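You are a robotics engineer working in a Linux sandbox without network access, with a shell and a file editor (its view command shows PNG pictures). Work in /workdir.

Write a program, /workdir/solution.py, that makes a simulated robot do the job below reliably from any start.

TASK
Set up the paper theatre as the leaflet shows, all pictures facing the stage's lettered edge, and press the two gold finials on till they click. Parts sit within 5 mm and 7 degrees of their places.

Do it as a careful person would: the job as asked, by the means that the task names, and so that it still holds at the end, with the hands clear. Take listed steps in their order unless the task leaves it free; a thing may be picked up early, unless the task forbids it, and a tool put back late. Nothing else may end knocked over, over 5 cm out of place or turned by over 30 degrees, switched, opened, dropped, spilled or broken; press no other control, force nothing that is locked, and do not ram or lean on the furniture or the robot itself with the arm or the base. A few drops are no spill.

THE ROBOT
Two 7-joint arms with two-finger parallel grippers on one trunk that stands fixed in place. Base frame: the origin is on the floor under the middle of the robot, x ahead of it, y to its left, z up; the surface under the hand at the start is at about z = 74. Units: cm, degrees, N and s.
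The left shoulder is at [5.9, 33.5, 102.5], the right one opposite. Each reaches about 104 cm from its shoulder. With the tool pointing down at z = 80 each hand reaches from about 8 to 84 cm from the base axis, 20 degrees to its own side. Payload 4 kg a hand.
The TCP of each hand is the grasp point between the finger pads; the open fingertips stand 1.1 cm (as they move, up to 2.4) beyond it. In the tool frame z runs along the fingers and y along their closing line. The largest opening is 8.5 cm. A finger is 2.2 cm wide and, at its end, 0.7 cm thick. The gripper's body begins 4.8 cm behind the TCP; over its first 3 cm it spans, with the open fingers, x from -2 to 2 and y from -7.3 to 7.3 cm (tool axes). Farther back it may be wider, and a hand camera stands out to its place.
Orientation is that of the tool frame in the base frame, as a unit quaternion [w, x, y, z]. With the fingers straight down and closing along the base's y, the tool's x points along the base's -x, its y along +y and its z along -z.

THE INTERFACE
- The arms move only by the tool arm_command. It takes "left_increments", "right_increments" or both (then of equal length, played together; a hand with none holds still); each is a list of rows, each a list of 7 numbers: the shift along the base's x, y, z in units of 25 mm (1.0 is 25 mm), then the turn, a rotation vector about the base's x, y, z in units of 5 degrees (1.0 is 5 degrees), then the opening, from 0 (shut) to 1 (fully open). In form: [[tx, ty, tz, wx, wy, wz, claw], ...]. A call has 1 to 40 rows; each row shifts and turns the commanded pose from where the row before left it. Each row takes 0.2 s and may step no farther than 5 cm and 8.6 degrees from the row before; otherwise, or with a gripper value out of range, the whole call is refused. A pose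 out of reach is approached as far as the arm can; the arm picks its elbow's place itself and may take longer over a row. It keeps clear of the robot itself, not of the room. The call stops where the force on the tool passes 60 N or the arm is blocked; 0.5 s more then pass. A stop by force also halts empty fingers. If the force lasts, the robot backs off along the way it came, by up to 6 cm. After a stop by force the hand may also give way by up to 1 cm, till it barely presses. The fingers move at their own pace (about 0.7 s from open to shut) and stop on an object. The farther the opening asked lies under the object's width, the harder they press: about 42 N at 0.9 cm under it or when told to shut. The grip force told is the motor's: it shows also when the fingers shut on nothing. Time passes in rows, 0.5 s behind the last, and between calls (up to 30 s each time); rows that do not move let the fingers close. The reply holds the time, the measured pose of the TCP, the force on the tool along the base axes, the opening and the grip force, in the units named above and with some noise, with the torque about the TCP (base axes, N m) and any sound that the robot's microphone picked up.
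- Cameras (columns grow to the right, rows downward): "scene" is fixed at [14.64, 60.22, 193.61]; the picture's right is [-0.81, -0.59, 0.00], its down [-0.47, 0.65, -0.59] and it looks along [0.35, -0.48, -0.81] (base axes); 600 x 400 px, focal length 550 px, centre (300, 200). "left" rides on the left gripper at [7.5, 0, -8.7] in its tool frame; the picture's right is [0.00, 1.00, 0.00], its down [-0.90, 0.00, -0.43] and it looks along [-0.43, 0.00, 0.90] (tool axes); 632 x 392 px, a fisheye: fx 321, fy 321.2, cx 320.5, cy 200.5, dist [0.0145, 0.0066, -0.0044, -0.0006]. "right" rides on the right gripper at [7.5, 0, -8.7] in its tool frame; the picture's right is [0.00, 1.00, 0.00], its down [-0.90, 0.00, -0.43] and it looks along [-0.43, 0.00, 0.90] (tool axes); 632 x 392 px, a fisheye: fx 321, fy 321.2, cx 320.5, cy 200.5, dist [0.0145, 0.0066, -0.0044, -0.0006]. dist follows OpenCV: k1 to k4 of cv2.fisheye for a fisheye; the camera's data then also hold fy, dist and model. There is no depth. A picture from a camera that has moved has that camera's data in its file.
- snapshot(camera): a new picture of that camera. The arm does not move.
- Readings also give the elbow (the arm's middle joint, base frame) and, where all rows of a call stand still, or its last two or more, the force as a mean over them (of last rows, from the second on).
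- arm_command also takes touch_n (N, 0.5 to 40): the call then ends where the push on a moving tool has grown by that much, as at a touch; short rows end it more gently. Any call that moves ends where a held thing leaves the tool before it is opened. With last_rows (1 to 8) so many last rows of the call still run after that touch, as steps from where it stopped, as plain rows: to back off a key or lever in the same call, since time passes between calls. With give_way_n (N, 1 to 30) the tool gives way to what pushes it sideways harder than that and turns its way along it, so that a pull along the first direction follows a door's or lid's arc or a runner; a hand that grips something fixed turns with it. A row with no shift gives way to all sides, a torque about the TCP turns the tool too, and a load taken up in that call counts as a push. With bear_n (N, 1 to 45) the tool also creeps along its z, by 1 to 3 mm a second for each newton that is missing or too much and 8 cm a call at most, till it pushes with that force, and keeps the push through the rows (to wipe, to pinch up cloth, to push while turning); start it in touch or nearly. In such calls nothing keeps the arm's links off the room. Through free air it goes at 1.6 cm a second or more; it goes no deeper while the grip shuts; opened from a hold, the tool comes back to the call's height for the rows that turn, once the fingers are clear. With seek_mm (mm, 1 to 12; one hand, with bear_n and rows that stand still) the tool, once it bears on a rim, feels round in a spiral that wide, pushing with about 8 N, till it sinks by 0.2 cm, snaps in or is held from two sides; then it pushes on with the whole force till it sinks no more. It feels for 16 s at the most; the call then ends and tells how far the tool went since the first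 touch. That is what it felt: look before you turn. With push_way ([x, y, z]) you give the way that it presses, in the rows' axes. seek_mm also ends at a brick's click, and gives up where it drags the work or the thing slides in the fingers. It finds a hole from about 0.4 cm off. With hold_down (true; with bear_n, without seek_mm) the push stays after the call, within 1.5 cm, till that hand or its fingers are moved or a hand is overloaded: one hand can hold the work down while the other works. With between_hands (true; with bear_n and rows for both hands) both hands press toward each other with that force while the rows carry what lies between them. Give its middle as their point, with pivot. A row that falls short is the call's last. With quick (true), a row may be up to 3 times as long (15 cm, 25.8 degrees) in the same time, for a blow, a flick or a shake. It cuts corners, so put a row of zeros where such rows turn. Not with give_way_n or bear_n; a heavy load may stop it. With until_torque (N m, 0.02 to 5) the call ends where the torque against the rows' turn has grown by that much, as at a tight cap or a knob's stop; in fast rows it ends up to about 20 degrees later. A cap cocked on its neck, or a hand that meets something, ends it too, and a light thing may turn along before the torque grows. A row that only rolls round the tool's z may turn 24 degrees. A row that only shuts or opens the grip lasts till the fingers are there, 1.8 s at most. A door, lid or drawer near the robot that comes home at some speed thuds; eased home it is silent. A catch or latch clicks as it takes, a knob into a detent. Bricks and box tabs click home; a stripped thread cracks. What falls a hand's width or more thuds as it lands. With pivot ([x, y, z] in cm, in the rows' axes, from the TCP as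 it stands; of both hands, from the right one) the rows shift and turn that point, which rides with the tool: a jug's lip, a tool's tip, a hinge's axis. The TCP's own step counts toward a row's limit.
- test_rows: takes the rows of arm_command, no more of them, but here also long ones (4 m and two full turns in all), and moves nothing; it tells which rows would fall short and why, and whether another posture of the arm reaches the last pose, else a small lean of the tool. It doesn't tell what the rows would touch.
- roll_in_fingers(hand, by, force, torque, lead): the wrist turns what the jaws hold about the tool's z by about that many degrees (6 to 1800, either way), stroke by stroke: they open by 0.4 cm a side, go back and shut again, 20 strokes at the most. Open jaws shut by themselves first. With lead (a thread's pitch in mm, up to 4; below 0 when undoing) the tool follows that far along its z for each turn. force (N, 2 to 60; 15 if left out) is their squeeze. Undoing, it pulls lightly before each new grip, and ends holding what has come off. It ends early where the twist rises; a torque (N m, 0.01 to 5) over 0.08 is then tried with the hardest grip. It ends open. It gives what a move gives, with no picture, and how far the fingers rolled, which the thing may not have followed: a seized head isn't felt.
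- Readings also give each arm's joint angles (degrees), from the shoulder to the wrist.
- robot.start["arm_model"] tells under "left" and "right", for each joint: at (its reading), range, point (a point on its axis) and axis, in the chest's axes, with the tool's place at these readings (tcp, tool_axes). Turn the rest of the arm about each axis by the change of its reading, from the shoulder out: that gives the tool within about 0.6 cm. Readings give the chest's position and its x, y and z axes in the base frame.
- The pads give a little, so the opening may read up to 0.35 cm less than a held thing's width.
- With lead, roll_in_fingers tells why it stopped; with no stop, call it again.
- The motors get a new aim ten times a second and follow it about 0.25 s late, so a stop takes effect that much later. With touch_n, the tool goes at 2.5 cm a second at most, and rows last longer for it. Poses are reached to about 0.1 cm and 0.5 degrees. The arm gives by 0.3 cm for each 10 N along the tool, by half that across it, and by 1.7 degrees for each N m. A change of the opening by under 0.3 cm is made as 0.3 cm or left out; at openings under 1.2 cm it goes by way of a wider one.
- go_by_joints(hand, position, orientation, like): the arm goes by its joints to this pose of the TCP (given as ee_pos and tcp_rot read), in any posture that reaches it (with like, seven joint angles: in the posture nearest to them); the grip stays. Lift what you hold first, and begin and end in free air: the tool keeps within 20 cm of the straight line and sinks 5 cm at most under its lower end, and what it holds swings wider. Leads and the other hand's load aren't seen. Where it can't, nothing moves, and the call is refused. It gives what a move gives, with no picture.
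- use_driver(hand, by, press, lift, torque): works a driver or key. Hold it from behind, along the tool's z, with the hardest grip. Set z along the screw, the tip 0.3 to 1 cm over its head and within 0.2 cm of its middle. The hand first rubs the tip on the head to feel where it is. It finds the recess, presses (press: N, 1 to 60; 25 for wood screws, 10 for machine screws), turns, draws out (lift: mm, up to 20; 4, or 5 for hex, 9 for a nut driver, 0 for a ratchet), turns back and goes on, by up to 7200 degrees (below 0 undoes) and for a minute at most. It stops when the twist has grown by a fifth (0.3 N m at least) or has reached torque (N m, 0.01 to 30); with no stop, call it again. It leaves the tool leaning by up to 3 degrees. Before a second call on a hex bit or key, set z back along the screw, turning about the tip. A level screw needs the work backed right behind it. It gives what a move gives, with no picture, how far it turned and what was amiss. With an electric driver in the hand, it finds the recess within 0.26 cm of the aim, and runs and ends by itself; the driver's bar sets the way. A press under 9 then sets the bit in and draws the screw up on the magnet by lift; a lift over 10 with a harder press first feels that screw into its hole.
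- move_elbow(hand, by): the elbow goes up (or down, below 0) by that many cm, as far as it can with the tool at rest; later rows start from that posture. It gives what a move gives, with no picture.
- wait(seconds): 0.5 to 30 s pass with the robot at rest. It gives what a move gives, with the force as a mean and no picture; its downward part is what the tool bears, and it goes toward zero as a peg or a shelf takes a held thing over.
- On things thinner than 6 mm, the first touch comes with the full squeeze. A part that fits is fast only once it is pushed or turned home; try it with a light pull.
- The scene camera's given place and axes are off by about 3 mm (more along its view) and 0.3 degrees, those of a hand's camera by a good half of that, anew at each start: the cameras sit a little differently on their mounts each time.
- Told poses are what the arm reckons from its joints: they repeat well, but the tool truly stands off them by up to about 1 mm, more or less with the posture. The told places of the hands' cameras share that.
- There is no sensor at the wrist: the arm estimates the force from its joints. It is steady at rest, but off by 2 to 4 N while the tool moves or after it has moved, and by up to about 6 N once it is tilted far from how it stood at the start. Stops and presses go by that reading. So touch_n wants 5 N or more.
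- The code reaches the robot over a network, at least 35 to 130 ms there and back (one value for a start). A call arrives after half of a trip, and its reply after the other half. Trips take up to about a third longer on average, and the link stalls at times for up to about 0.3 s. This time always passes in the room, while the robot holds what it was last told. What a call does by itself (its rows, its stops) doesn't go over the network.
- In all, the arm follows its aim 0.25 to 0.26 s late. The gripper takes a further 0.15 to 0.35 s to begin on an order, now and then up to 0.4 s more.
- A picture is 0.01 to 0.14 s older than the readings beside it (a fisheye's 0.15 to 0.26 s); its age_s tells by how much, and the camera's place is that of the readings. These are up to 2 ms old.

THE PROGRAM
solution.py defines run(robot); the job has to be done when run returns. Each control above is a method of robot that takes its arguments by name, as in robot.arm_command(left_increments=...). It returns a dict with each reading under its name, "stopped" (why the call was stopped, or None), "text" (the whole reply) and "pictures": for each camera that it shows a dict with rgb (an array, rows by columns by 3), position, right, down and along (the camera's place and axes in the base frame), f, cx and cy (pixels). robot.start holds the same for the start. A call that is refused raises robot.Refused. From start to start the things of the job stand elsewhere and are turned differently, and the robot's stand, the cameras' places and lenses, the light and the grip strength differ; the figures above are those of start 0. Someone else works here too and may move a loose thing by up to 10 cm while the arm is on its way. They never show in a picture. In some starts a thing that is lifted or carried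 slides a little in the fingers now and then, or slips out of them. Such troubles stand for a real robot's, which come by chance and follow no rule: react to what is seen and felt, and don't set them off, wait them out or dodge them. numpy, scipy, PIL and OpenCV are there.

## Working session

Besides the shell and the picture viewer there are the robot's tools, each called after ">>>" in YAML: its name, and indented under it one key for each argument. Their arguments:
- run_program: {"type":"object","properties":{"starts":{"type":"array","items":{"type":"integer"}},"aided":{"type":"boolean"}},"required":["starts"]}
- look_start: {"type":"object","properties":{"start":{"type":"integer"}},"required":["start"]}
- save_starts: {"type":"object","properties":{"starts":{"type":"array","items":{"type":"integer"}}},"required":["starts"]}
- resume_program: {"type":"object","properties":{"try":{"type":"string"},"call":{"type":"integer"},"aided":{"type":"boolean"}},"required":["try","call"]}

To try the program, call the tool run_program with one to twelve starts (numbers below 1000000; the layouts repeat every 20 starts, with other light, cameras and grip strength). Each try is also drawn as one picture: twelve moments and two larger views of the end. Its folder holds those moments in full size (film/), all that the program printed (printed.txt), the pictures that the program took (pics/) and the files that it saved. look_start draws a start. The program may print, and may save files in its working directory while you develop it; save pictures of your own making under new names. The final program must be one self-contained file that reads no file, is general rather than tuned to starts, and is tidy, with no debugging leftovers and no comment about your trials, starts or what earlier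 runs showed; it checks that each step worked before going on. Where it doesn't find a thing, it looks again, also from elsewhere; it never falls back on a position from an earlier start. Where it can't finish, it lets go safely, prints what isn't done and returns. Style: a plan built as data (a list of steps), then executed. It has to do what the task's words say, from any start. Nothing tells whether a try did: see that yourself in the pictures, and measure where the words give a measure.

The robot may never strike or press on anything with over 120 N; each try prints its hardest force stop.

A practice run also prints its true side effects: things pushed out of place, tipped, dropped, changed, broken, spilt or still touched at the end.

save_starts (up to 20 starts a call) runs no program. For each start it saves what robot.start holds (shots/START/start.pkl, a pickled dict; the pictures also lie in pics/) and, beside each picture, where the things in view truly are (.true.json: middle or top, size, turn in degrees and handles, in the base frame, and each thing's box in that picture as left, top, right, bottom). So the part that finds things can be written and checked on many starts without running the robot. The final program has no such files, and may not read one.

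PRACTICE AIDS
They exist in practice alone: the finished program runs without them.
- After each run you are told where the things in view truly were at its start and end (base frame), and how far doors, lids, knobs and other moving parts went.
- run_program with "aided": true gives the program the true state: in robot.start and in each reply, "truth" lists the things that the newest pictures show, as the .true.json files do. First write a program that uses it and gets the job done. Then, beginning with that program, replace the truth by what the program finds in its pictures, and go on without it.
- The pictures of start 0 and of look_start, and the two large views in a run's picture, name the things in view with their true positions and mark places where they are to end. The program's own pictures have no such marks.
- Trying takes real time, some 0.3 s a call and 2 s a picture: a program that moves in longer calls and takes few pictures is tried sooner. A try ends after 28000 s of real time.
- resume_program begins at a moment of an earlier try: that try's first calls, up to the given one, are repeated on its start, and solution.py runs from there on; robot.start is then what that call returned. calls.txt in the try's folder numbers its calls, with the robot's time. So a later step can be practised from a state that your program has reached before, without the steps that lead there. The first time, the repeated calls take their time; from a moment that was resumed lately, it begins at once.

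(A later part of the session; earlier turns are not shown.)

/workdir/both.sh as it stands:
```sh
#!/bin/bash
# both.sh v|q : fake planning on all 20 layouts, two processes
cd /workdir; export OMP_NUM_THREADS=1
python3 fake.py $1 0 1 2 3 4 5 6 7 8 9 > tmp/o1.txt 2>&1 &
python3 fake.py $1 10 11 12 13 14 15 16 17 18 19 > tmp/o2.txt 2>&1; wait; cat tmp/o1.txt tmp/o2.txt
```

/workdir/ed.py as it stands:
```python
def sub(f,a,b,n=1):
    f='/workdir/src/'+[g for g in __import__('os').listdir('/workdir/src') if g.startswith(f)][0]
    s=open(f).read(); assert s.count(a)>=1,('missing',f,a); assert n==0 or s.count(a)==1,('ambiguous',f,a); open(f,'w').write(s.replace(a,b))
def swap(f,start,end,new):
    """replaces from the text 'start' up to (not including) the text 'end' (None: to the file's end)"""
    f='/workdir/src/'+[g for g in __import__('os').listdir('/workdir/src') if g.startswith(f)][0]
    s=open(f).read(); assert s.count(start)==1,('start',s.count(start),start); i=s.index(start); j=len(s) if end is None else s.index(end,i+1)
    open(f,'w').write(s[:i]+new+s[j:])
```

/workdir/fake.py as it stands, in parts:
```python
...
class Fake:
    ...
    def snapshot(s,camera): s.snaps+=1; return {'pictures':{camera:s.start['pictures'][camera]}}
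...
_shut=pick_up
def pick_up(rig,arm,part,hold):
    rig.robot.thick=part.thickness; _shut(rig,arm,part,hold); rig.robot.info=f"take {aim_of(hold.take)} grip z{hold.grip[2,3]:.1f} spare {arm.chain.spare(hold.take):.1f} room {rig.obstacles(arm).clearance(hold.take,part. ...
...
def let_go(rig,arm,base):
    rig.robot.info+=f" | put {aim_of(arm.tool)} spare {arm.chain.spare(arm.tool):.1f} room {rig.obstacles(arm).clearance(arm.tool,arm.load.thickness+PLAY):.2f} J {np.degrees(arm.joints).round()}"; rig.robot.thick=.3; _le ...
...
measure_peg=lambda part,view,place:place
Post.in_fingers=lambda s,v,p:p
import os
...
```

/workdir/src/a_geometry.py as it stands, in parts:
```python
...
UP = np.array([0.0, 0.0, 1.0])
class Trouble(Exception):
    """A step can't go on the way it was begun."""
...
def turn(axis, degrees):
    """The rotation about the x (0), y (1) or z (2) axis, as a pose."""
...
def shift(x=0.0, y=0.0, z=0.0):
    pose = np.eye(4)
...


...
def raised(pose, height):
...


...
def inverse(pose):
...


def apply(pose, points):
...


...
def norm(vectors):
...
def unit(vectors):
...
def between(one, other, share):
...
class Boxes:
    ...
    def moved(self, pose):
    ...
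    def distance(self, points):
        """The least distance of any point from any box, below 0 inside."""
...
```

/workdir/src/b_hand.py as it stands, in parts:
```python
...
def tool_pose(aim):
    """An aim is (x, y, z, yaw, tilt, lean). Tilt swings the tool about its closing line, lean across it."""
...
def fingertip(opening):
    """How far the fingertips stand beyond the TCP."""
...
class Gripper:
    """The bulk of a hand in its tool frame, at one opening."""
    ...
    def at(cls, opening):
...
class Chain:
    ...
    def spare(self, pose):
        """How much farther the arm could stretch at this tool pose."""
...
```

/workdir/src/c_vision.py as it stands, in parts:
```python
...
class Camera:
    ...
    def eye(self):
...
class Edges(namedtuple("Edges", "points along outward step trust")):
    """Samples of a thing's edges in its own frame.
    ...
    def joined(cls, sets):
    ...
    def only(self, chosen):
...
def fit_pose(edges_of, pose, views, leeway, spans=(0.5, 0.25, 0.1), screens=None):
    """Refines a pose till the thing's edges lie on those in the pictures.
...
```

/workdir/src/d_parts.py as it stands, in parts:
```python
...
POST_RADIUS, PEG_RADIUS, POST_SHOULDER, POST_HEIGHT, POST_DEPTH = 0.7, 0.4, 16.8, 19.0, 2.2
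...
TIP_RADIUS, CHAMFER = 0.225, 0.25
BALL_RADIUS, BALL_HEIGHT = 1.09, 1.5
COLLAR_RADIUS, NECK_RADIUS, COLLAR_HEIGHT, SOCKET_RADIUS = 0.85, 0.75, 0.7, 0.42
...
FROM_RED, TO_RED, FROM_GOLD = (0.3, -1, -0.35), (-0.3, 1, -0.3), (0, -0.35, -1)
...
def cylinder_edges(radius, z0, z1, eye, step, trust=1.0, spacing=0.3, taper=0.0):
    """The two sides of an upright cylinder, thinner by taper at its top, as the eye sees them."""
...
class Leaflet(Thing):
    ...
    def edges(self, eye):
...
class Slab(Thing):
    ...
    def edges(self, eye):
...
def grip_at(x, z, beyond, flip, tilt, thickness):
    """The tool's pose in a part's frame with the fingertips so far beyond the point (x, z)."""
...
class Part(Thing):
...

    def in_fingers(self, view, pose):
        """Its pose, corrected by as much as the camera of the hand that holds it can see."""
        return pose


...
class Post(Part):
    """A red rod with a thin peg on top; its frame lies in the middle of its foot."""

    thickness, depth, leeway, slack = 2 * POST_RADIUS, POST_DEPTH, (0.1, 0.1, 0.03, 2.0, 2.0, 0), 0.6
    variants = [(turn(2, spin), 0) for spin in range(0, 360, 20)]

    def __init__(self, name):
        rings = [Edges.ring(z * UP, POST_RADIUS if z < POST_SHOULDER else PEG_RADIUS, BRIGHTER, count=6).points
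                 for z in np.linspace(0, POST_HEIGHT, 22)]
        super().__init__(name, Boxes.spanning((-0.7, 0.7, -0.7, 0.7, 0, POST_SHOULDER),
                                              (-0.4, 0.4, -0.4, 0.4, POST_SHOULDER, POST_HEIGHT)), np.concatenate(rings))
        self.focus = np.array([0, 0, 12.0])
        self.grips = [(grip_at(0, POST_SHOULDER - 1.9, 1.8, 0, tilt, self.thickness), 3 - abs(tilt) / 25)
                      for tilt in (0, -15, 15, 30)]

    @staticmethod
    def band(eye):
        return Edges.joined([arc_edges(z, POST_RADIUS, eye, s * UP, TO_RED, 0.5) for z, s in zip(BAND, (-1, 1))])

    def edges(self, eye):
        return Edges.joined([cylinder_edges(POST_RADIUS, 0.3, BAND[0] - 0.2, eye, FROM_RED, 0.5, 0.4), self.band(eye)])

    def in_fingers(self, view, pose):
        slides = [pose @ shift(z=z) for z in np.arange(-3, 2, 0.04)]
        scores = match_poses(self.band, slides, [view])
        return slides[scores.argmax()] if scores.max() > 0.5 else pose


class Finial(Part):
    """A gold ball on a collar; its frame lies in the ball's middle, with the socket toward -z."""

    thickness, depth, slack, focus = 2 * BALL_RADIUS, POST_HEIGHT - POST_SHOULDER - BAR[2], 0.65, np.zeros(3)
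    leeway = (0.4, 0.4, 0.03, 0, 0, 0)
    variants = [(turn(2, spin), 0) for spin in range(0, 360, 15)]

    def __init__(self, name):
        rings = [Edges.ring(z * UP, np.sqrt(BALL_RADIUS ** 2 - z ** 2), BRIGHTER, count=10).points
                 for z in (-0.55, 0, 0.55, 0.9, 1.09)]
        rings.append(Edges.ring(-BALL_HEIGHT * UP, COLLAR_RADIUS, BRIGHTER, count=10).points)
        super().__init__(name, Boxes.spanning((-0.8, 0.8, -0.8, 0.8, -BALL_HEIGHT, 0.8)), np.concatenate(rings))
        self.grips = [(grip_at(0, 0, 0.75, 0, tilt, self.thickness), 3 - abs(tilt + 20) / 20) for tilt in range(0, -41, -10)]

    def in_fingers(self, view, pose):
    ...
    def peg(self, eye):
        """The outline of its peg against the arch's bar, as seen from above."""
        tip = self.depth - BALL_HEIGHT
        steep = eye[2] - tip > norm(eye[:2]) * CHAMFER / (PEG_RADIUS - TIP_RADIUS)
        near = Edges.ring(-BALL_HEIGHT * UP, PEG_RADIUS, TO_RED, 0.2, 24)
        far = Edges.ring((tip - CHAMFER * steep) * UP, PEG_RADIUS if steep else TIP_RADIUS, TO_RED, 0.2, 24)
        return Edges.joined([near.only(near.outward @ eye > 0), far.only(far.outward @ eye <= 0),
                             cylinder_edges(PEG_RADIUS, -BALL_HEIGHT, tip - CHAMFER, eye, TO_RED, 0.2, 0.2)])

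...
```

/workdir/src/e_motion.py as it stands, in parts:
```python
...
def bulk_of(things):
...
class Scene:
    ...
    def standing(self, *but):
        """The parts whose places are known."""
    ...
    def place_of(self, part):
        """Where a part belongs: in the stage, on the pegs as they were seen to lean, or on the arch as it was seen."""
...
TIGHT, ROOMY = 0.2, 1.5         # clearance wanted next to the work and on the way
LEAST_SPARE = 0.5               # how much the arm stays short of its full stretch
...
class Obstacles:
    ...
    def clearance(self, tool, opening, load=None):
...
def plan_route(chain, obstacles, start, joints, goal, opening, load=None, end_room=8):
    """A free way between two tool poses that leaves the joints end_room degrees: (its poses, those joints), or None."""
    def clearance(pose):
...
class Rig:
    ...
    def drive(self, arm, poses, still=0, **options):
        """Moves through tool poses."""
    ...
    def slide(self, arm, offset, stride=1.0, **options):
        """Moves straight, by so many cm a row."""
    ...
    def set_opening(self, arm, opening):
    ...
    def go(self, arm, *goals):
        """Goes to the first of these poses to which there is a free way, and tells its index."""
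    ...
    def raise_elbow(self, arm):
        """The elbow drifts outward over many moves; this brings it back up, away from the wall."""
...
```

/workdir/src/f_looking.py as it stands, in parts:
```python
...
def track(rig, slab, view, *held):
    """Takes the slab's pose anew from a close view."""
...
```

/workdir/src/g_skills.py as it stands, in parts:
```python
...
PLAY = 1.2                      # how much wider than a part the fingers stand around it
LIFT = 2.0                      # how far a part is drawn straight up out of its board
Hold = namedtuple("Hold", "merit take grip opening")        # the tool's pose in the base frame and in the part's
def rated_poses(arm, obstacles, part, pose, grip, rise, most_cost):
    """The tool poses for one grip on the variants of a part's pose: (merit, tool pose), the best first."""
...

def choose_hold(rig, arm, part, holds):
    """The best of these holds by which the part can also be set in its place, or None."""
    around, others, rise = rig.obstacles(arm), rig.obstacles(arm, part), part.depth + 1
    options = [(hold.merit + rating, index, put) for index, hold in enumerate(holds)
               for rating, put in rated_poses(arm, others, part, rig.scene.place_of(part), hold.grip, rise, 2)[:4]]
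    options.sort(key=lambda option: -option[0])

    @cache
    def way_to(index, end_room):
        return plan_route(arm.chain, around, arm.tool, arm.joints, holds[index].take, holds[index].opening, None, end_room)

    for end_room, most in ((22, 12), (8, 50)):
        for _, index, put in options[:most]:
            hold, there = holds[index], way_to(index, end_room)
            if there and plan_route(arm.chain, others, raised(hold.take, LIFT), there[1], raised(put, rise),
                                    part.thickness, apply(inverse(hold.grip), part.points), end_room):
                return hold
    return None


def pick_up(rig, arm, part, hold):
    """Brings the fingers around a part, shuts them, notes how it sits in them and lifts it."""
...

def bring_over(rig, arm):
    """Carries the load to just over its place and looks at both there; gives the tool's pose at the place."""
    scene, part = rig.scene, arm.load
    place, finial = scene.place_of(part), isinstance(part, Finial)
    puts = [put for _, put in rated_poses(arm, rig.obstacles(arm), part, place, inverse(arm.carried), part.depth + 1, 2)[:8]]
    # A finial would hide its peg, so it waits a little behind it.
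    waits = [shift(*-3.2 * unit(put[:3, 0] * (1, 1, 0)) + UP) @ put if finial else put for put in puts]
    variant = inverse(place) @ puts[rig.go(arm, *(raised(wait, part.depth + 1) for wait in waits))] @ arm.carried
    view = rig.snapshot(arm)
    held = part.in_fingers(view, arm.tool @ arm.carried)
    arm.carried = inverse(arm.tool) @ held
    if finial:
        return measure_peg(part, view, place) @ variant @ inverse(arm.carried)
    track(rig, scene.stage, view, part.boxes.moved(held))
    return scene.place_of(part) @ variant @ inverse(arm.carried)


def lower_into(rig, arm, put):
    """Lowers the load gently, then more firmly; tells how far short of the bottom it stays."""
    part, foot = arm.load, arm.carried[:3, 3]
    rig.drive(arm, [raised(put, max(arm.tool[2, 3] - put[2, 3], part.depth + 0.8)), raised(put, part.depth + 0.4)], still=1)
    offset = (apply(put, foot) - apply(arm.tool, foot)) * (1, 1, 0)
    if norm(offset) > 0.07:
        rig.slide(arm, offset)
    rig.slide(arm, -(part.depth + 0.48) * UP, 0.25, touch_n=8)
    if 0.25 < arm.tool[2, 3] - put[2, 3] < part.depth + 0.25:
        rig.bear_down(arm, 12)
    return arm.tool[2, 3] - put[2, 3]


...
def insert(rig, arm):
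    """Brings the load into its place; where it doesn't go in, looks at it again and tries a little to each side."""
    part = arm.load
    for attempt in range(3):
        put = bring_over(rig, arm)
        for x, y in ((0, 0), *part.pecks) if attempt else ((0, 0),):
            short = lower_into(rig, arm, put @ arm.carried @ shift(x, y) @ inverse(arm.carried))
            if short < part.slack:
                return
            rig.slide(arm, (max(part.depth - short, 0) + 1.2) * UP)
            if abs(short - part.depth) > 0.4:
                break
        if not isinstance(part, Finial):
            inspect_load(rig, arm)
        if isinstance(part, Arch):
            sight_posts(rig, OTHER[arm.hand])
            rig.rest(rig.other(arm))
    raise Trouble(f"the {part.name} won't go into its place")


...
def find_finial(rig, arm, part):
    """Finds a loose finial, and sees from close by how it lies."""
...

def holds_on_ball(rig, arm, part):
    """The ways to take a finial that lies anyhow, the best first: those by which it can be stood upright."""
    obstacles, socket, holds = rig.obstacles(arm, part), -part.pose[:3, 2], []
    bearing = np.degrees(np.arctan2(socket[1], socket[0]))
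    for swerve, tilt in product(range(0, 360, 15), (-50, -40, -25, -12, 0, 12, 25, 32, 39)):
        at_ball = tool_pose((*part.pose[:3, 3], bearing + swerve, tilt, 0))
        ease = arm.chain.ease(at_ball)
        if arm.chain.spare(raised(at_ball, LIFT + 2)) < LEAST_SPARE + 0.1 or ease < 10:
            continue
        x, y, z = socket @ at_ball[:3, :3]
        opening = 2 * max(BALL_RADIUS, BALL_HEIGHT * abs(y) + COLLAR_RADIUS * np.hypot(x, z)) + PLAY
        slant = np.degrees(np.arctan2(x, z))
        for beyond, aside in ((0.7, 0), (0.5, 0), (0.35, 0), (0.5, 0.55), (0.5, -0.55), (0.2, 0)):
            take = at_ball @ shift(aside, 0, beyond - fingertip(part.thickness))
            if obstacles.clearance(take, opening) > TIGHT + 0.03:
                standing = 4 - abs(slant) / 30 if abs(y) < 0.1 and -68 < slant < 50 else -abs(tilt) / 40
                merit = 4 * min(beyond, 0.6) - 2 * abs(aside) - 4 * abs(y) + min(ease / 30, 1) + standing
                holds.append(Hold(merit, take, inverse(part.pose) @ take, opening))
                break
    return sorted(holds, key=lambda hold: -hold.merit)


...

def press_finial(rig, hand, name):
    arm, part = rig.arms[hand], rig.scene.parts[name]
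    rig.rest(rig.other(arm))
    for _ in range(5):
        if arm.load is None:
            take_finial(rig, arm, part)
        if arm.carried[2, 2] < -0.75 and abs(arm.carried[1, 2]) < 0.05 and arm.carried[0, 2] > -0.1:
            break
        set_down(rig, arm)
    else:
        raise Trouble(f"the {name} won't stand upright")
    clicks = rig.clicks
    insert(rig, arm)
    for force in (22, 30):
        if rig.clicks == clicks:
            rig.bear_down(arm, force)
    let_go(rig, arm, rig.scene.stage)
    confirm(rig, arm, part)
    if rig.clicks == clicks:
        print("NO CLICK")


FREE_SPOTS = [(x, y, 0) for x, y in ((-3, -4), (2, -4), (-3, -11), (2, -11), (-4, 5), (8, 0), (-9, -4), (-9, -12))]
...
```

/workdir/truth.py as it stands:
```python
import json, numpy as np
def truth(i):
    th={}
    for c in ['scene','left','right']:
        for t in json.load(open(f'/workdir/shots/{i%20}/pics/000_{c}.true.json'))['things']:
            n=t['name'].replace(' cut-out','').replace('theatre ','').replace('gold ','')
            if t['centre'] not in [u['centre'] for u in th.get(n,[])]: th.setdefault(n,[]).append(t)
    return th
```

```bash
cd /workdir
cat > tmp/e.py <<'E'
from ed import *
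sub('d','''        self.grips = [(grip_at(0, 0, 0.75, 0, tilt, self.thickness), 3 - abs(tilt + 20) / 20) for tilt in range(0, -41, -10)]
''','')
swap('d','        return Edges.joined([near.only(near.outward @ eye > 0)','    @staticmethod\n    def ball','''        edges = Edges.joined([near.only(near.outward @ eye > 0), far.only(far.outward @ eye <= 0),
                              cylinder_edges(PEG_RADIUS, -BALL_HEIGHT, tip - CHAMFER, eye, TO_RED, 0.2, 0.15)])
        rays = edges.points - eye
        behind = eye + rays * (-BALL_HEIGHT - eye[2]) / rays[:, 2:]
        return edges._replace(step=edges.step * (np.abs(behind[:, :2]) < (1.2, 0.9)).all(1, keepdims=True))

''')
sub('d','''    def in_fingers(self, view, pose):
        """Its pose, corrected by as much as the camera of the hand that holds it can see."""
        return pose
''','''    def waiting(self, put):
        """Where the tool waits, to look, before it goes to this pose."""
        return raised(put, self.depth + 1)

    def in_fingers(self, view, pose):
        """Its pose, corrected by as much as the camera of the hand that holds it can see."""
        return pose
''')
sub('d','''    def in_fingers(self, view, pose):
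        fit = fit_pose(self.edges, pose, [view], self.leeway)
        return fit.pose if fit.share > 0.4 else pose
''','''    def waiting(self, put):
        """So far behind the peg that the ball doesn't hide it."""
        ahead = put[:3, :3] @ (0.81, 0, 0.59)
        return shift(*-(2.6 + 3.1 * ahead[2]) / max(norm(ahead[:2]) ** 2, 0.25) * ahead[:2]) @ super().waiting(put)

    def in_fingers(self, view, pose):
        """The ball is seen to slide across the line of sight only."""
        x, y, z = apply(inverse(pose), view.eye)
        sight = turn(2, np.degrees(np.arctan2(y, x))) @ turn(1, np.degrees(np.arctan2(np.hypot(x, y), z)))
        fit = fit_pose(self.ball, pose @ sight, [view], self.leeway)
        return fit.pose @ inverse(sight) if fit.share > 0.4 else pose
''')
sub('d','''    leeway = (0.4, 0.4, 0.03, 0, 0, 0)
''','''    leeway, pecks = (0.4, 0.4, 0.03, 0, 0, 0), ((0.28, 0), (-0.28, 0), (0, 0.25), (0, -0.25), (0.55, 0), (-0.55, 0))
''')
swap('g','def choose_hold(','def pick_up(','''def choose_hold(rig, arm, part, holds):
    """The best of these holds by which the part can also be set in its place, or None."""
    around, others = rig.obstacles(arm), rig.obstacles(arm, part)
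    options = [(hold.merit + rating, index, put) for index, hold in enumerate(holds)
               for rating, put in rated_poses(arm, others, part, rig.scene.place_of(part), hold.grip, part.depth + 1, 2)[:4]]
    options.sort(key=lambda option: -option[0])

    @cache
    def way_to(index, end_room):
        return plan_route(arm.chain, around, arm.tool, arm.joints, holds[index].take, holds[index].opening, None, end_room)

    for end_room, most in ((22, 12), (8, 50)):
        for _, index, put in options[:most]:
            hold, there = holds[index], way_to(index, end_room)
            if there and plan_route(arm.chain, others, raised(hold.take, LIFT), there[1], part.waiting(put),
                                    part.thickness, apply(inverse(hold.grip), part.points), end_room):
                return hold
    return None


''')
swap('g','def bring_over(rig, arm):','def lower_into','''def puts_for(rig, arm):
    """The tool's poses with its load in its place, the best first."""
    part = arm.load
    rated = rated_poses(arm, rig.obstacles(arm), part, rig.scene.place_of(part), inverse(arm.carried), part.depth + 1, 2)
    return [put for _, put in rated[:10]]


def bring_over(rig, arm):
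    """Carries the load to just over its place and looks at both there; gives the tool's pose at the place."""
    scene, part, puts = rig.scene, arm.load, puts_for(rig, arm)
    variant = inverse(scene.place_of(part)) @ puts[rig.go(arm, *map(part.waiting, puts))] @ arm.carried
    view = rig.snapshot(arm)
    held = part.in_fingers(view, arm.tool @ arm.carried)
    arm.carried = inverse(arm.tool) @ held
    if isinstance(part, Finial):
        return measure_peg(part, view, scene.place_of(part)) @ variant @ inverse(arm.carried)
    track(rig, scene.stage, view, part.boxes.moved(held))
    return scene.place_of(part) @ variant @ inverse(arm.carried)


''')
sub('g','''    rig.drive(arm, [raised(put, max(arm.tool[2, 3] - put[2, 3], part.depth + 0.8)), raised(put, part.depth + 0.4)], still=1)
''','''    over = raised(put, max(arm.tool[2, 3] - put[2, 3], part.depth + 0.8))
    rig.drive(arm, [between(arm.sent, over, 0.5), over, raised(put, part.depth + 0.4)], still=1)
''')
sub('g','''        for x, y in ((0, 0), *part.pecks) if attempt else ((0, 0),):
            short = lower_into(rig, arm, put @ arm.carried @ shift(x, y) @ inverse(arm.carried))
''','''        across = unit(put[:3, 1] * (1, 1, 0))
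        for x, y in ((0, 0), *part.pecks) if attempt or isinstance(part, Finial) else ((0, 0),):
            short = lower_into(rig, arm, shift(*x * np.cross(UP, across) + y * across) @ put)
''')
swap('g','def holds_on_ball(rig, arm, part):','def press_finial','''def suits_peg(grip):
    """Whether a finial held so can go on its peg: gripped square, and with the camera above it."""
    x, y, z = -grip[2, :3]
    return abs(y) < 0.06 and -103 < np.degrees(np.arctan2(x, z)) < 15


def holds_on_ball(rig, arm, part):
    """The ways to take a finial by its ball, the best first."""
    obstacles, socket, holds = rig.obstacles(arm, part), -part.pose[:3, 2], []
    bearing = np.degrees(np.arctan2(socket[1], socket[0]))
    for swerve, tilt in product(range(0, 360, 15), range(-36, 37, 12)):
        at_ball = tool_pose((*part.pose[:3, 3], bearing + swerve, tilt, 0))
        ease = arm.chain.ease(at_ball)
        if arm.chain.spare(raised(at_ball, LIFT + 2)) < LEAST_SPARE + 0.1 or ease < 10:
            continue
        x, y, z = socket @ at_ball[:3, :3]
        opening = 2 * max(BALL_RADIUS, BALL_HEIGHT * abs(y) + COLLAR_RADIUS * np.hypot(x, z)) + PLAY
        for beyond, aside in ((0.7, 0), (0.5, 0), (0.35, 0), (0.5, 0.55), (0.5, -0.55), (0.2, 0)):
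            take = at_ball @ shift(aside, 0, beyond - fingertip(part.thickness))
            if obstacles.clearance(take, opening) > TIGHT + 0.03:
                merit = (4 * min(beyond, 0.6) - 2 * abs(aside) - 4 * abs(y) + min(ease / 30, 1) - abs(tilt) / 60
                         - abs(np.degrees(np.arctan2(x, z)) + 25) / 20)
                holds.append(Hold(merit, take, inverse(part.pose) @ take, opening))
                break
    return sorted(holds, key=lambda hold: -hold.merit)


def take_finial(rig, arm, part):
    """Picks a finial up, if possible so that it can go straight on to its peg."""
    rig.raise_elbow(arm)
    rig.set_opening(arm, 8.5)
    find_finial(rig, arm, part)
    holds, route = holds_on_ball(rig, arm, part), partial(plan_route, arm.chain, rig.obstacles(arm), arm.tool, arm.joints)
    hold = (choose_hold(rig, arm, part, [hold for hold in holds if suits_peg(hold.grip)][:14])
            or next((hold for hold in holds[:40] if route(hold.take, hold.opening)), None))
    if hold is None:
        raise Trouble(f"the {arm.hand} hand finds no grip for the {part.name}")
    pick_up(rig, arm, part, hold)


def set_down(rig, arm):
    """Lays the finial on the empty board, with its socket pointing the way that makes the next grip a good one."""
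    part, chain, obstacles, options = arm.load, arm.chain, rig.obstacles(arm), []
    fingers, others = Gripper.at(part.thickness).points, bulk_of(rig.scene.standing())
    spots = [spot for spot in apply(rig.scene.boards[1].pose, FREE_SPOTS) if others.distance(spot[None] + UP) > 4]

    @cache
    def handiness(index, bearing):
        grips = [tool_pose((*spots[index] + 2.5 * UP, bearing + off, 24, 0)) for off in (-15, 15)]
        return min(min(chain.ease(grip) / 10, chain.spare(grip) / 3, 3) - 3 * (obstacles.clearance(grip, 3.4) < 0.3) for grip in grips)

    for yaw, tilt in product(range(0, 360, 15), range(-45, 36, 10)):
        tool = tool_pose((0, 0, 0, yaw, tilt, 0))
        pose = tool @ arm.carried
        resting, bearing = apply(pose, part.points)[:, 2].min(), np.degrees(np.arctan2(-pose[1, 2], -pose[0, 2]))
        lowest = min(resting, apply(tool, fingers)[:, 2].min() - 0.12)
        for index, spot in enumerate(spots if resting - lowest < 0.35 else ()):
            put = shift(*spot - (*pose[:2, 3], lowest)) @ tool
            rests = 4.0 if pose[2, 2] > 0.98 else handiness(index, 15 * round(bearing / 15)) - 5 * abs(pose[2, 2])
            options.append((rests + min(chain.ease(put) / 15, 2) - abs(tilt) / 30, put))
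    puts = (put for _, put in sorted(options, key=lambda option: -option[0])
            if chain.spare(put) > 3 and chain.ease(put) > 12 and obstacles.clearance(put, part.thickness + PLAY) > 0.1)
    rig.go(arm, *(raised(put, LIFT) for put in islice(puts, 60)))
    rig.slide(arm, (0.03 - LIFT) * UP, 0.4, touch_n=8)
    let_go(rig, arm, None)
    rig.slide(arm, LIFT * UP)


''')
sub('g','''        if arm.carried[2, 2] < -0.75 and abs(arm.carried[1, 2]) < 0.05 and arm.carried[0, 2] > -0.1:
''','''        if suits_peg(inverse(arm.carried)) and any(rig.route(arm, part.waiting(put)) for put in puts_for(rig, arm)):
''')
sub('g','''raise Trouble(f"the {name} won't stand upright")''','''raise Trouble(f"no grip on the {name} suits its peg")''')
E
PYTHONPATH=$PYTHONPATH:/workdir python3 tmp/e.py && sed -i 's/^Post.in_fingers=/Finial.in_fingers=Post.in_fingers=/' fake.py && time FIRST=16 ./both.sh v > tmp/o.txt; grep -v "surv\|cali\|no leaf" tmp/o.txt | sed 's/pres right//; s/finial//; s/spare//g; s/room//g; s/grip z[-0-9.]*//; s/  */ /g; s/\. / /g' | cut -c1-175
```

```text
 81 cpu 4.6 first take [ 77.4 -31.8 78.4 17.6 24 0 ] 13.9 0.37 | put [ 48.8 6.6 94.6 176 -71 -0 ] 29.1 0.82 J [ 100 51 44 109 78 37 -148.]
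 lay [ 66.3 -51.8 78.8 -89.9 24 0 ] 160.0 -> [ 58.5 -34.1 80 75 -45 0 ] 100.0 J [ 40 70 48 68 -5 74 -112.]
 lay [ 58.1 -36.2 80.3 87.8 24 0 ] 95.0 -> [ 58 -35.9 80.5 75 15 0 ] 86.0 J [-21 45 -14 92 -8 44 -89.]
 lay [ 58 -36.2 80.3 79.9 24 0 ] 95.0 -> [ 58 -35.9 80.5 75 15 0 ] 86.0 J [-19 45 -12 92 -10 44 -87.]
 lay [ 57.9 -36.1 80.3 67 24 0 ] 95.0 -> [ 58 -35.9 80.5 75 15 0 ] 86.0 J [-18 44 -9 92 -12 44 -85.]
 lay [ 58 -36.2 80.3 79.7 24 0 ] 95.0 -> [ 58 -35.9 80.5 75 15 0 ] 86.0 J [-17 44 -7 92 -14 44 -83.]
 TROUBLE ['right', 'second '] no grip on the second finial suits its peg take [ 58 -36.2 78.3 79.7 24 0 ] 21.3 0.28 | put [ 58 -35.9 78.5 75 15 0 ] 22.1 0.50 J [-17 46 -7 92 -
 192 cpu 10.1 second take [ 58 -36.2 78.3 79.7 24 0 ] 21.3 0.28 | put [ 58 -35.9 78.5 75 15 0 ] 22.1 0.50 J [-17 46 -7 92 -15 42 -82.]
start 0: robot 192 s, cpu 16 s, snaps 31 elbows 1 lays 5 ["['right', 'second ']: no grip on the second finial suits its peg"]
 lay [ 49.8 -25.8 80.2 -29.9 36 -0 ] 95.0 -> [ 58.2 -39.5 80.4 75 25 -0 ] 84.0 J [ 16 71 78 91 -85 99 -33.]
 lay [ 58.4 -39.5 80.3 88.2 24 0 ] 95.0 -> [ 62.5 -45 80.5 60 15 0 ] 86.0 J [ -5 50 28 82 -44 58 -71.]
 lay [ 62.8 -44.6 80.3 70.8 0 0 ] 95.0 -> [ 62.8 -44.4 80.4 60 -5 0 ] 90.0 J [ 10 56 39 74 -30 63 -90.]
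 lay [ 62.8 -44.6 80.3 74.8 0 0 ] 95.0 -> [ 62.8 -44.4 80.4 60 -5 0 ] 90.0 J [ 0 52 19 73 -11 58 -102.]
 lay [ 62.8 -44.6 80.3 56.9 -0 0 ] 95.0 -> [ 62.8 -44.4 80.4 60 -5 0 ] 90.0 J [ 1 52 19 73 -12 59 -102.]
 TROUBLE ['right', 'first '] no grip on the first finial suits its peg take [ 62.8 -44.6 78.3 56.9 0 0 ] 15.2 0.39 | put [ 62.8 -44.4 78.4 60 -5 0 ] 14.2 0.44 J [ 1 54 19 74 -
 156 cpu 11.3 first take [ 62.8 -44.6 78.3 56.9 0 0 ] 15.2 0.39 | put [ 62.8 -44.4 78.4 60 -5 0 ] 14.2 0.44 J [ 1 54 19 74 -13 56 -102.]
 197 cpu 6.7 second take [ 71.5 -18.6 76.7 -23 12 0 ] 11.2 0.32 | put [ 49.7 -9.3 94.7 162 -68 0 ] 36.3 0.49 J [ 67 38 6 122 90 63 -158.]
start 1: robot 197 s, cpu 19 s, snaps 31 elbows 2 lays 5 ["['right', 'first ']: no grip on the first finial suits its peg"]
 lay [ 49.8 -37.2 80.4 -23 0 0 ] 95.0 -> [ 57.2 -37.2 80.4 75 -5 0 ] 90.0 J [ 24 51 46 91 -36 55 -73.]
 lay [ 57.1 -38.1 80.3 86.2 24 -0 ] 95.0 -> [ 57 -37.8 80.5 75 15 0 ] 86.0 J [-10 43 7 93 -27 47 -70.]
 lay [ 56.8 -38.1 80.3 67 24 -0 ] 95.0 -> [ 57 -37.8 80.5 75 15 -0 ] 86.0 J [ -9 43 9 93 -29 48 -69.]
 lay [ 56.8 -38.1 80.3 68.3 24 0 ] 95.0 -> [ 57 -37.8 80.5 75 15 0 ] 86.0 J [ -8 43 11 94 -31 48 -68.]
 lay [ 57.1 -38.1 80.3 86.6 24 0 ] 95.0 -> [ 57 -37.8 80.5 75 15 0 ] 86.0 J [ -7 43 13 94 -32 49 -66.]
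 TROUBLE ['right', 'first '] no grip on the first finial suits its peg take [ 57.1 -38.1 78.3 86.6 24 0 ] 20.0 0.28 | put [ 57 -37.8 78.5 75 15 0 ] 22.6 0.50 J [ -7 45 12 94 -
 148 cpu 8.7 first take [ 57.1 -38.1 78.3 86.6 24 0 ] 20.0 0.28 | put [ 57 -37.8 78.5 75 15 0 ] 22.6 0.50 J [ -7 45 12 94 -33 46 -65.]
 192 cpu 7.3 second take [ 64.8 -24.7 78.3 18.3 12 0 ] 19.9 0.32 | put [ 50.5 -12.9 94.2 148 -83 0 ] 31.9 0.30 J [ 79 54 23 115 76 67 -162.]
start 2: robot 192 s, cpu 17 s, snaps 31 elbows 1 lays 5 ["['right', 'first ']: no grip on the first finial suits its peg"]
 79 cpu 13.7 first take [ 50.9 -22.1 78.4 18.3 0 0 ] 26.4 0.48 | put [ 39.7 1 93.9 162 -95 -0 ] 27.8 0.31 J [ 101 65 25 106 69 77 -162.]
 lay [ 57.8 -34.9 80.4 -176.9 24 0 ] 95.0 -> [ 65.2 -41 80.5 75 15 0 ] 86.0 J [-17 52 -3 72 -15 56 -81.]
 lay [ 64.8 -41.1 80.3 45.7 24 0 ] 95.0 -> [ 65.1 -40.9 80.5 60 15 0 ] 86.0 J [-14 50 2 78 -21 50 -92.]
 lay [ 65 -41.2 80.3 65.2 24 0 ] 95.0 -> [ 65.1 -40.9 80.5 60 15 0 ] 86.0 J [-14 50 2 78 -21 50 -91.]
 lay [ 64.8 -41.1 80.3 47.9 24 -0 ] 95.0 -> [ 65.1 -40.9 80.5 60 15 0 ] 86.0 J [-14 50 3 78 -22 50 -91.]
 lay [ 65.2 -40.9 80.5 71.3 12 0 ] 95.0 -> [ 65.2 -40.6 80.6 60 5 0 ] 88.0 J [ -5 51 10 73 -15 55 -100.]
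 TROUBLE ['right', 'second '] no grip on the second finial suits its peg take [ 65.2 -40.9 78.5 71.3 12 0 ] 14.2 0.42 | put [ 65.2 -40.6 78.6 60 5 0 ] 14.2 0.64 J [ -5 53 10 7
 182 cpu 8.9 second take [ 65.2 -40.9 78.5 71.3 12 0 ] 14.2 0.42 | put [ 65.2 -40.6 78.6 60 5 0 ] 14.2 0.64 J [ -5 53 10 74 -15 53 -100.]
start 3: robot 182 s, cpu 24 s, snaps 31 elbows 0 lays 5 ["['right', 'second ']: no grip on the second finial suits its peg"]
 87 cpu 5.4 first take [ 53.3 -39.8 78.2 168.1 36 0 ] 7.4 0.26 | put [ 51.8 15 95 162 -59 0 ] 12.5 0.82 J [ 84 55 29 71 42 60 -108.]
 lay [ 62.1 -21.9 80.3 -100.1 12 0 ] 95.0 -> [ 51.9 -29.9 80.4 90 5 0 ] 88.0 J [ 3 38 4 103 -12 40 -81.]
 151 cpu 10.5 second take [ 51.8 -30.5 78.3 80.9 24 0 ] 28.3 0.28 | put [ 77 5 94.6 -93 -71 -0 ] 3.2 0.38 J [ -5 82 -63 34 -9 61 89.]
start 4: robot 151 s, cpu 17 s, snaps 24 elbows 0 lays 1 []
 lay [ 71.6 -27.3 80.4 -100.1 24 -0 ] 95.0 -> [ 64.7 -42.2 80.5 60 15 0 ] 86.0 J [-19 50 -4 78 -15 50 -94.]
 lay [ 64.4 -42.4 80.3 51.5 24 -0 ] 95.0 -> [ 64.7 -42.2 80.5 60 15 -0 ] 86.0 J [-18 50 -2 78 -17 50 -93.]
 lay [ 64.5 -42.4 80.3 58 24 -0 ] 95.0 -> [ 64.7 -42.2 80.5 60 15 -0 ] 86.0 J [-17 50 -1 78 -18 50 -92.]
 lay [ 64.5 -42.4 80.3 52.4 24 -0 ] 95.0 -> [ 64.7 -42.2 80.5 60 15 -0 ] 86.0 J [-16 50 0 78 -20 50 -91.]
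 lay [ 64.4 -42.4 80.3 51.6 24 -0 ] 95.0 -> [ 64.7 -42.2 80.5 60 15 -0 ] 86.0 J [-16 50 2 78 -21 51 -90.]
 TROUBLE ['right', 'first '] no grip on the first finial suits its peg take [ 64.4 -42.4 78.3 51.6 24 0 ] 19.0 0.28 | put [ 64.7 -42.2 78.5 60 15 -0 ] 16.0 0.50 J [-16 51 1 79
 145 cpu 7.6 first take [ 64.4 -42.4 78.3 51.6 24 0 ] 19.0 0.28 | put [ 64.7 -42.2 78.5 60 15 -0 ] 16.0 0.50 J [-16 51 1 79 -21 48 -89.]
 176 cpu 1.9 second take [ 62 -35.4 78.4 141.4 24 0 ] 6.5 0.37 | put [ 44.5 -11 94.6 138 -71 0 ] 28.1 0.34 J [ 75 45 11 107 60 77 -150.]
start 5: robot 176 s, cpu 10 s, snaps 31 elbows 0 lays 5 ["['right', 'first ']: no grip on the first finial suits its peg"]
 84 cpu 2.7 first take [ 59.8 -21.6 78.4 141.4 24 0 ] 9.5 0.37 | put [ 64.3 13.1 94.6 170 -71 -0 ] 13.9 0.38 J [ 90 75 70 75 7 29 -85.]
 120 cpu 9.1 second take [ 66.8 -46 78.4 -152.5 24 0 ] 1.0 0.37 | put [ 68.4 -13.9 94.6 -85 -71 -0 ] 7.8 0.82 J [-28 78 -62 53 -11 73 99.]
start 6: robot 120 s, cpu 13 s, snaps 21 elbows 1 lays 0 []
 lay [ 74.4 -46.7 79.1 -92.5 12 -0 ] 128.0 -> [ 64.9 -39 80.2 105 -35 0 ] 98.0 J [ 43 68 63 85 -30 46 -63.]
 lay [ 64.9 -41.2 80.3 61.4 24 -0 ] 95.0 -> [ 65.1 -40.9 80.5 60 15 -0 ] 86.0 J [-19 50 -6 78 -13 49 -97.]
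 lay [ 64.8 -41.1 80.3 50.5 24 -0 ] 95.0 -> [ 65.1 -40.9 80.5 60 15 -0 ] 86.0 J [-18 50 -5 78 -14 49 -96.]
 lay [ 64.8 -41.1 80.3 48.4 24 -0 ] 95.0 -> [ 65.1 -40.9 80.5 60 15 -0 ] 86.0 J [-18 50 -5 78 -15 49 -96.]
 lay [ 64.9 -41.2 80.3 59.7 24 -0 ] 95.0 -> [ 65.1 -40.9 80.5 60 15 -0 ] 86.0 J [-17 50 -4 78 -15 49 -95.]
 TROUBLE ['right', 'first '] no grip on the first finial suits its peg take [ 64.9 -41.2 78.3 59.7 24 0 ] 17.6 0.28 | put [ 65.1 -40.9 78.5 60 15 -0 ] 16.2 0.50 J [-17 52 -4 7
 149 cpu 197.4 first take [ 64.9 -41.2 78.3 59.7 24 0 ] 17.6 0.28 | put [ 65.1 -40.9 78.5 60 15 -0 ] 16.2 0.50 J [-17 52 -4 78 -16 47 -95.]
 181 cpu 1.6 second take [ 53.6 -27.2 78.2 134.4 36 0 ] 12.7 0.26 | put [ 55.5 12.1 95 158 -59 -0 ] 12.0 0.40 J [ 64 53 -2 69 66 73 -118.]
start 7: robot 181 s, cpu 200 s, snaps 31 elbows 1 lays 5 ["['right', 'first ']: no grip on the first finial suits its peg"]
 lay [ 49.8 -46.8 80.3 134.4 12 -0 ] 92.0 -> [ 58 -36.2 80.4 75 5 0 ] 85.0 J [ 13 46 32 91 -36 53 -71.]
 102 cpu 7.1 first take [ 58 -36.8 78.3 85.7 24 0 ] 19.6 0.28 | put [ 73.1 -14 94.6 -87 -71 -0 ] 4.0 0.38 J [-18 76 -37 38 -35 83 105.]
 133 cpu 2.6 second take [ 59.5 -19.2 77 -90 -24 0 ] 19.7 0.60 | put [ 47.9 -6.8 95.6 164.3 -24 -0 ] 26.0 0.84 J [ 82 29 54 103 -7 43 -46.]
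start 8: robot 133 s, cpu 10 s, snaps 24 elbows 0 lays 1 []
 lay [ 70.9 -24 80.3 -176.3 12 -0 ] 95.0 -> [ 64.6 -43.2 80.4 60 5 0 ] 88.0 J [ 0 52 25 74 -29 58 -89.]
 lay [ 64.7 -43.1 80.3 61.2 0 -0 ] 95.0 -> [ 64.7 -43 80.4 60 -5 0 ] 90.0 J [ 7 56 30 69 -22 63 -97.]
 lay [ 64.7 -43.1 80.3 74.1 0 -0 ] 95.0 -> [ 64.7 -43 80.4 60 -5 0 ] 90.0 J [ 7 56 30 69 -22 63 -97.]
 lay [ 64.5 -43.5 80.5 62 12 0 ] 95.0 -> [ 64.6 -43.3 80.6 60 5 0 ] 88.0 J [ 0 52 25 74 -29 58 -89.]
 lay [ 64.5 -43.5 80.5 71.7 12 0 ] 95.0 -> [ 64.6 -43.3 80.6 60 5 0 ] 88.0 J [ -0 52 24 74 -28 58 -89.]
 TROUBLE ['right', 'first '] no grip on the first finial suits its peg take [ 64.5 -43.5 78.5 71.7 12 0 ] 14.2 0.42 | put [ 64.6 -43.3 78.6 60 5 0 ] 14.4 0.64 J [ -0 54 24 75 
 144 cpu 6.9 first take [ 64.5 -43.5 78.5 71.7 12 0 ] 14.2 0.42 | put [ 64.6 -43.3 78.6 60 5 0 ] 14.4 0.64 J [ -0 54 24 75 -29 56 -88.]
 178 cpu 1.4 second take [ 49.7 -28.6 78.2 97.7 36 0 ] 25.3 0.26 | put [ 50.8 -14 95 148 -59 -0 ] 32.3 0.48 J [ 73 35 24 115 67 51 -138.]
start 9: robot 178 s, cpu 9 s, snaps 31 elbows 0 lays 5 ["['right', 'first ']: no grip on the first finial suits its peg"]
 lay [ 74.8 -32.3 80.4 97.7 24 -0 ] 95.0 -> [ 65 -31.4 80.5 75 15 0 ] 86.0 J [ -5 50 3 77 -22 52 -85.]
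 lay [ 64.8 -31.6 80.3 67.8 24 0 ] 95.0 -> [ 65 -31.4 80.5 75 15 -0 ] 86.0 J [ -5 50 2 77 -21 52 -86.]
 lay [ 64.9 -31.6 80.3 74.4 24 0 ] 95.0 -> [ 65 -31.4 80.5 75 15 -0 ] 86.0 J [ -6 50 1 77 -20 52 -86.]
 lay [ 64.8 -31.6 80.3 61.2 24 0 ] 95.0 -> [ 65 -31.4 80.5 75 15 -0 ] 86.0 J [ -6 50 0 77 -19 52 -87.]
 lay [ 65 -31.6 80.3 81.4 24 0 ] 95.0 -> [ 65 -31.4 80.5 75 15 0 ] 86.0 J [ -6 50 1 77 -19 52 -87.]
 TROUBLE ['right', 'first '] no grip on the first finial suits its peg take [ 65 -31.6 78.3 81.4 24 0 ] 15.1 0.28 | put [ 65 -31.4 78.5 75 15 0 ] 15.8 0.50 J [ -6 52 0 78 -20 
 146 cpu 7.7 first take [ 65 -31.6 78.3 81.4 24 0 ] 15.1 0.28 | put [ 65 -31.4 78.5 75 15 0 ] 15.8 0.50 J [ -6 52 0 78 -20 50 -86.]
 181 cpu 6.7 second take [ 55.7 -30.5 78.4 -115.1 24 0 ] 16.3 0.37 | put [ 46.3 -9.7 94.6 151 -71 0 ] 32.7 0.48 J [ 68 42 -1 115 76 76 -157.]
start 10: robot 181 s, cpu 15 s, snaps 31 elbows 0 lays 5 ["['right', 'first ']: no grip on the first finial suits its peg"]
 lay [ 69.2 -18.9 80.3 -115.1 -12 -0 ] 95.0 -> [ 69.4 -24.8 80.4 75 -15 0 ] 92.0 J [ 25 66 34 47 -17 78 -108.]
 102 cpu 63.4 first take [ 68.9 -25.9 78.3 61.3 24 0 ] 16.2 0.28 | put [ 59.4 -11.6 94.6 -61 -71 -0 ] 5.6 0.48 J [-17 76 -47 45 -20 97 111.]
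 137 cpu 1.7 second take [ 62 -20.9 78.4 -124.5 24 0 ] 6.0 0.37 | put [ 57.2 15.4 94.6 164 -71 0 ] 11.9 0.38 J [ 96 77 74 70 1 45 -86.]
start 11: robot 137 s, cpu 66 s, snaps 24 elbows 1 lays 1 []
 lay [ 60.4 -30.9 80.2 -124.5 36 -0 ] 95.0 -> [ 58.6 -38.2 80.4 75 25 -0 ] 84.0 J [ -1 50 32 90 -56 64 -46.]
 lay [ 58.5 -38.2 80.3 64.8 24 -0 ] 95.0 -> [ 61.4 -44.5 80.5 60 15 0 ] 86.0 J [ 2 52 40 85 -53 62 -64.]
 lay [ 61.6 -44.1 80.3 55.2 0 0 ] 95.0 -> [ 61.7 -44 80.4 60 -5 0 ] 90.0 J [ 7 52 31 77 -23 59 -94.]
 lay [ 61.6 -44.1 80.3 54.2 0 0 ] 95.0 -> [ 61.7 -44 80.4 60 -5 0 ] 90.0 J [ 8 53 32 77 -23 59 -94.]
 lay [ 61.1 -44.7 80.3 50.7 24 -0 ] 95.0 -> [ 61.4 -44.5 80.5 60 15 -0 ] 86.0 J [ -8 48 21 84 -38 54 -74.]
 TROUBLE ['right', 'first '] no grip on the first finial suits its peg take [ 61.1 -44.7 78.3 50.7 24 0 ] 21.6 0.28 | put [ 61.4 -44.5 78.5 60 15 -0 ] 18.6 0.50 J [ -9 50 20 8
 146 cpu 8.7 first take [ 61.1 -44.7 78.3 50.7 24 0 ] 21.6 0.28 | put [ 61.4 -44.5 78.5 60 15 -0 ] 18.6 0.50 J [ -9 50 20 85 -39 52 -72.]
 177 cpu 1.7 second take [ 71 -28.1 78.2 100 36 0 ] 4.1 0.26 | put [ 44.8 -8.8 95 128 -59 0 ] 21.9 0.48 J [ 81 45 29 94 37 72 -128.]
start 12: robot 177 s, cpu 11 s, snaps 31 elbows 1 lays 5 ["['right', 'first ']: no grip on the first finial suits its peg"]
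 lay [ 60 -17.6 78.8 100 24 -0 ] 90.0 -> [ 57 -37.3 80.4 75 25 0 ] 91.0 J [-19 45 1 94 -35 49 -60.]
 lay [ 57.2 -37.3 80.3 84.8 24 0 ] 95.0 -> [ 57.1 -37 80.5 75 15 0 ] 86.0 J [ -8 43 9 94 -30 48 -69.]
 lay [ 56.9 -37.2 80.3 68.5 24 -0 ] 95.0 -> [ 57.1 -37 80.5 75 15 0 ] 86.0 J [ -7 43 11 94 -31 48 -68.]
 lay [ 56.9 -37.2 80.3 68.3 24 -0 ] 95.0 -> [ 57.1 -37 80.5 75 15 -0 ] 86.0 J [ -5 43 13 94 -33 49 -67.]
 lay [ 57.1 -37.3 80.3 83.6 24 0 ] 95.0 -> [ 57.1 -37 80.5 75 15 0 ] 86.0 J [ -4 43 15 94 -34 49 -66.]
 TROUBLE ['right', 'first '] no grip on the first finial suits its peg take [ 57.1 -37.3 78.3 83.6 24 0 ] 20.8 0.28 | put [ 57.1 -37 78.5 75 15 0 ] 22.6 0.50 J [ -5 45 14 94 -
 149 cpu 10.9 first take [ 57.1 -37.3 78.3 83.6 24 0 ] 20.8 0.28 | put [ 57.1 -37 78.5 75 15 0 ] 22.6 0.50 J [ -5 45 14 94 -35 47 -64.]
 181 cpu 2.7 second take [ 64.4 -27.6 78.3 5 12 0 ] 20.6 0.32 | put [ 52.4 -9.1 94.2 161 -83 -0 ] 34.7 0.43 J [ 98 64 53 120 84 37 -170.]
start 13: robot 181 s, cpu 15 s, snaps 31 elbows 0 lays 5 ["['right', 'first ']: no grip on the first finial suits its peg"]
 lay [ 58.8 -28.6 80.4 5 -0 0 ] 95.0 -> [ 68.9 -26.9 80.4 75 -5 0 ] 90.0 J [ 26 64 48 58 -39 74 -91.]
 107 cpu 93.1 first take [ 68.6 -27.7 78.3 67 24 0 ] 15.4 0.28 | put [ 55.9 -11.9 94.6 -57 -71 -0 ] 7.6 0.48 J [-21 77 -57 52 -11 95 108.]
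 lay [ 86.7 -35.7 78.6 35.6 24 -0 ] 90.0 -> [ 59.7 -27.4 80.4 0 5 0 ] 90.0 J [ 31 49 43 92 -42 50 -153.]
 180 cpu 5.9 second take [ 59.9 -28.1 78.3 93.7 24 0 ] 18.2 0.28 | put [ 51.9 14.9 94.6 168 -71 -0 ] 16.2 0.38 J [ 101 68 60 81 27 41 -105.]
start 14: robot 180 s, cpu 100 s, snaps 27 elbows 2 lays 2 []
 lay [ 79 -37.4 80.3 125.6 -12 0 ] 95.0 -> [ 70.4 -33.7 80.4 60 -15 0 ] 92.0 J [ 10 67 17 41 -3 82 -121.]
 98 cpu 2.6 first take [ 69.7 -35.2 78.3 66.3 36 0 ] 14.0 0.29 | put [ 47.9 -0.1 95.1 174 -59 -0 ] 33.2 0.75 J [ 70 32 4 116 86 53 -143.]
 lay [ 52 -36.3 80.2 -99.6 36 0 ] 95.0 -> [ 69.8 -34.8 80.4 60 25 0 ] 84.0 J [-22 55 -19 74 -12 46 -99.]
 lay [ 69.9 -34.8 80.3 68.4 24 0 ] 95.0 -> [ 69.9 -34.5 80.5 60 15 0 ] 86.0 J [ -13 54 -9 68 -8 52 -108.]
 lay [ 69.7 -34.7 80.3 50.1 24 -0 ] 95.0 -> [ 69.9 -34.5 80.5 60 15 -0 ] 86.0 J [ -12 54 -9 68 -9 52 -107.]
 lay [ 69.7 -34.7 80.3 55.6 24 -0 ] 95.0 -> [ 69.9 -34.5 80.5 60 15 0 ] 86.0 J [ -12 54 -8 68 -9 52 -107.]
 lay [ 69.7 -34.7 80.3 49 24 -0 ] 95.0 -> [ 69.9 -34.5 80.5 60 15 0 ] 86.0 J [ -12 54 -7 68 -10 52 -107.]
 TROUBLE ['right', 'second '] no grip on the second finial suits its peg take [ 69.7 -34.7 78.3 49 24 0 ] 16.7 0.28 | put [ 69.9 -34.5 78.5 60 15 0 ] 12.5 0.50 J [ -12 56 -8 6
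 207 cpu 10.1 second take [ 69.7 -34.7 78.3 49 24 0 ] 16.7 0.28 | put [ 69.9 -34.5 78.5 60 15 0 ] 12.5 0.50 J [ -12 56 -8 69 -10 50 -106.]
start 15: robot 207 s, cpu 14 s, snaps 34 elbows 0 lays 6 ["['right', 'second ']: no grip on the second finial suits its peg"]
 lay [ 64.5 -23.2 80.4 -99.6 -0 -0 ] 95.0 -> [ 63.6 -42.6 80.4 60 -5 0 ] 90.0 J [ 11 56 38 72 -29 63 -93.]
 104 cpu 24.7 first take [ 63.2 -43.4 78.3 62.8 24 0 ] 17.6 0.28 | put [ 54.1 -16.8 94.6 -73 -71 -0 ] 15.5 0.67 J [-32 64 -41 76 -29 79 121.]
 138 cpu 3.0 second take [ 48.9 -23.5 78.2 -73.9 36 0 ] 26.6 0.26 | put [ 51.3 10.7 95 152 -59 0 ] 12.1 0.48 J [ 88 58 42 70 28 63 -104.]
start 16: robot 138 s, cpu 29 s, snaps 24 elbows 0 lays 1 []
 lay [ 66.2 -24.2 80.3 -73.9 12 -0 ] 95.0 -> [ 58.3 -35.7 80.4 75 5 0 ] 88.0 J [ -0 44 9 90 -16 47 -87.]
 lay [ 58.3 -36.3 80.3 85.9 24 0 ] 95.0 -> [ 58.2 -36 80.5 75 15 0 ] 86.0 J [-10 44 4 92 -25 47 -75.]
 lay [ 58.1 -36.3 80.3 69.5 24 -0 ] 95.0 -> [ 58.2 -36 80.5 75 15 0 ] 86.0 J [ -9 44 6 92 -27 47 -73.]
 lay [ 58.3 -36.3 80.3 88.2 24 -0 ] 95.0 -> [ 58.2 -36 80.5 75 15 0 ] 86.0 J [ -7 44 8 92 -28 48 -72.]
 lay [ 58.1 -36.3 80.3 71.4 24 0 ] 95.0 -> [ 58.2 -36 80.5 75 15 0 ] 86.0 J [ -6 44 10 92 -30 48 -71.]
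 TROUBLE ['right', 'first '] no grip on the first finial suits its peg take [ 58.1 -36.3 78.3 71.4 24 0 ] 22.8 0.28 | put [ 58.2 -36 78.5 75 15 0 ] 21.7 0.50 J [ -7 46 9 92 -3
 146 cpu 8.5 first take [ 58.1 -36.3 78.3 71.4 24 0 ] 22.8 0.28 | put [ 58.2 -36 78.5 75 15 0 ] 21.7 0.50 J [ -7 46 9 92 -31 46 -70.]
 176 cpu 1.2 second take [ 67.2 -44.4 78.3 54.1 12 0 ] 13.2 0.32 | put [ 49 -4.1 94.2 159 -83 -0 ] 30.3 0.59 J [ 101 63 47 112 67 47 -153.]
start 17: robot 176 s, cpu 11 s, snaps 31 elbows 0 lays 5 ["['right', 'first ']: no grip on the first finial suits its peg"]
 82 cpu 9.3 first take [ 46.8 -29.3 77.1 54.1 12 0 ] 36.1 0.27 | put [ 65.2 -15.8 94.8 -91 -68 0 ] 13.6 0.40 J [-18 57 -14 71 -57 77 125.]
 116 cpu 4.8 second take [ 57.1 -29.2 78.4 -144.9 24 0 ] 10.8 0.37 | put [ 39.7 -6.1 94.6 149 -71 0 ] 30.1 0.67 J [ 115 59 60 112 31 48 -122.]
start 18: robot 116 s, cpu 15 s, snaps 21 elbows 0 lays 0 []
 73 cpu 8.0 first take [ 56.1 -28.4 78.4 -144.9 24 0 ] 11.5 0.37 | put [ 53.8 -15.6 94.6 -66 -71 -0 ] 12.9 0.48 J [-30 69 -50 69 -20 84 115.]
 117 cpu 6.4 second take [ 66 -39.1 78.2 31.7 36 0 ] 26.3 0.26 | put [ 54.2 11.4 95 159 -59 -0 ] 13.6 0.40 J [ 92 61 55 74 16 50 -92.]
start 19: robot 117 s, cpu 15 s, snaps 21 elbows 1 lays 0 []
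real	5m37.439s
user	10m25.255s
sys	0m0.887s
```

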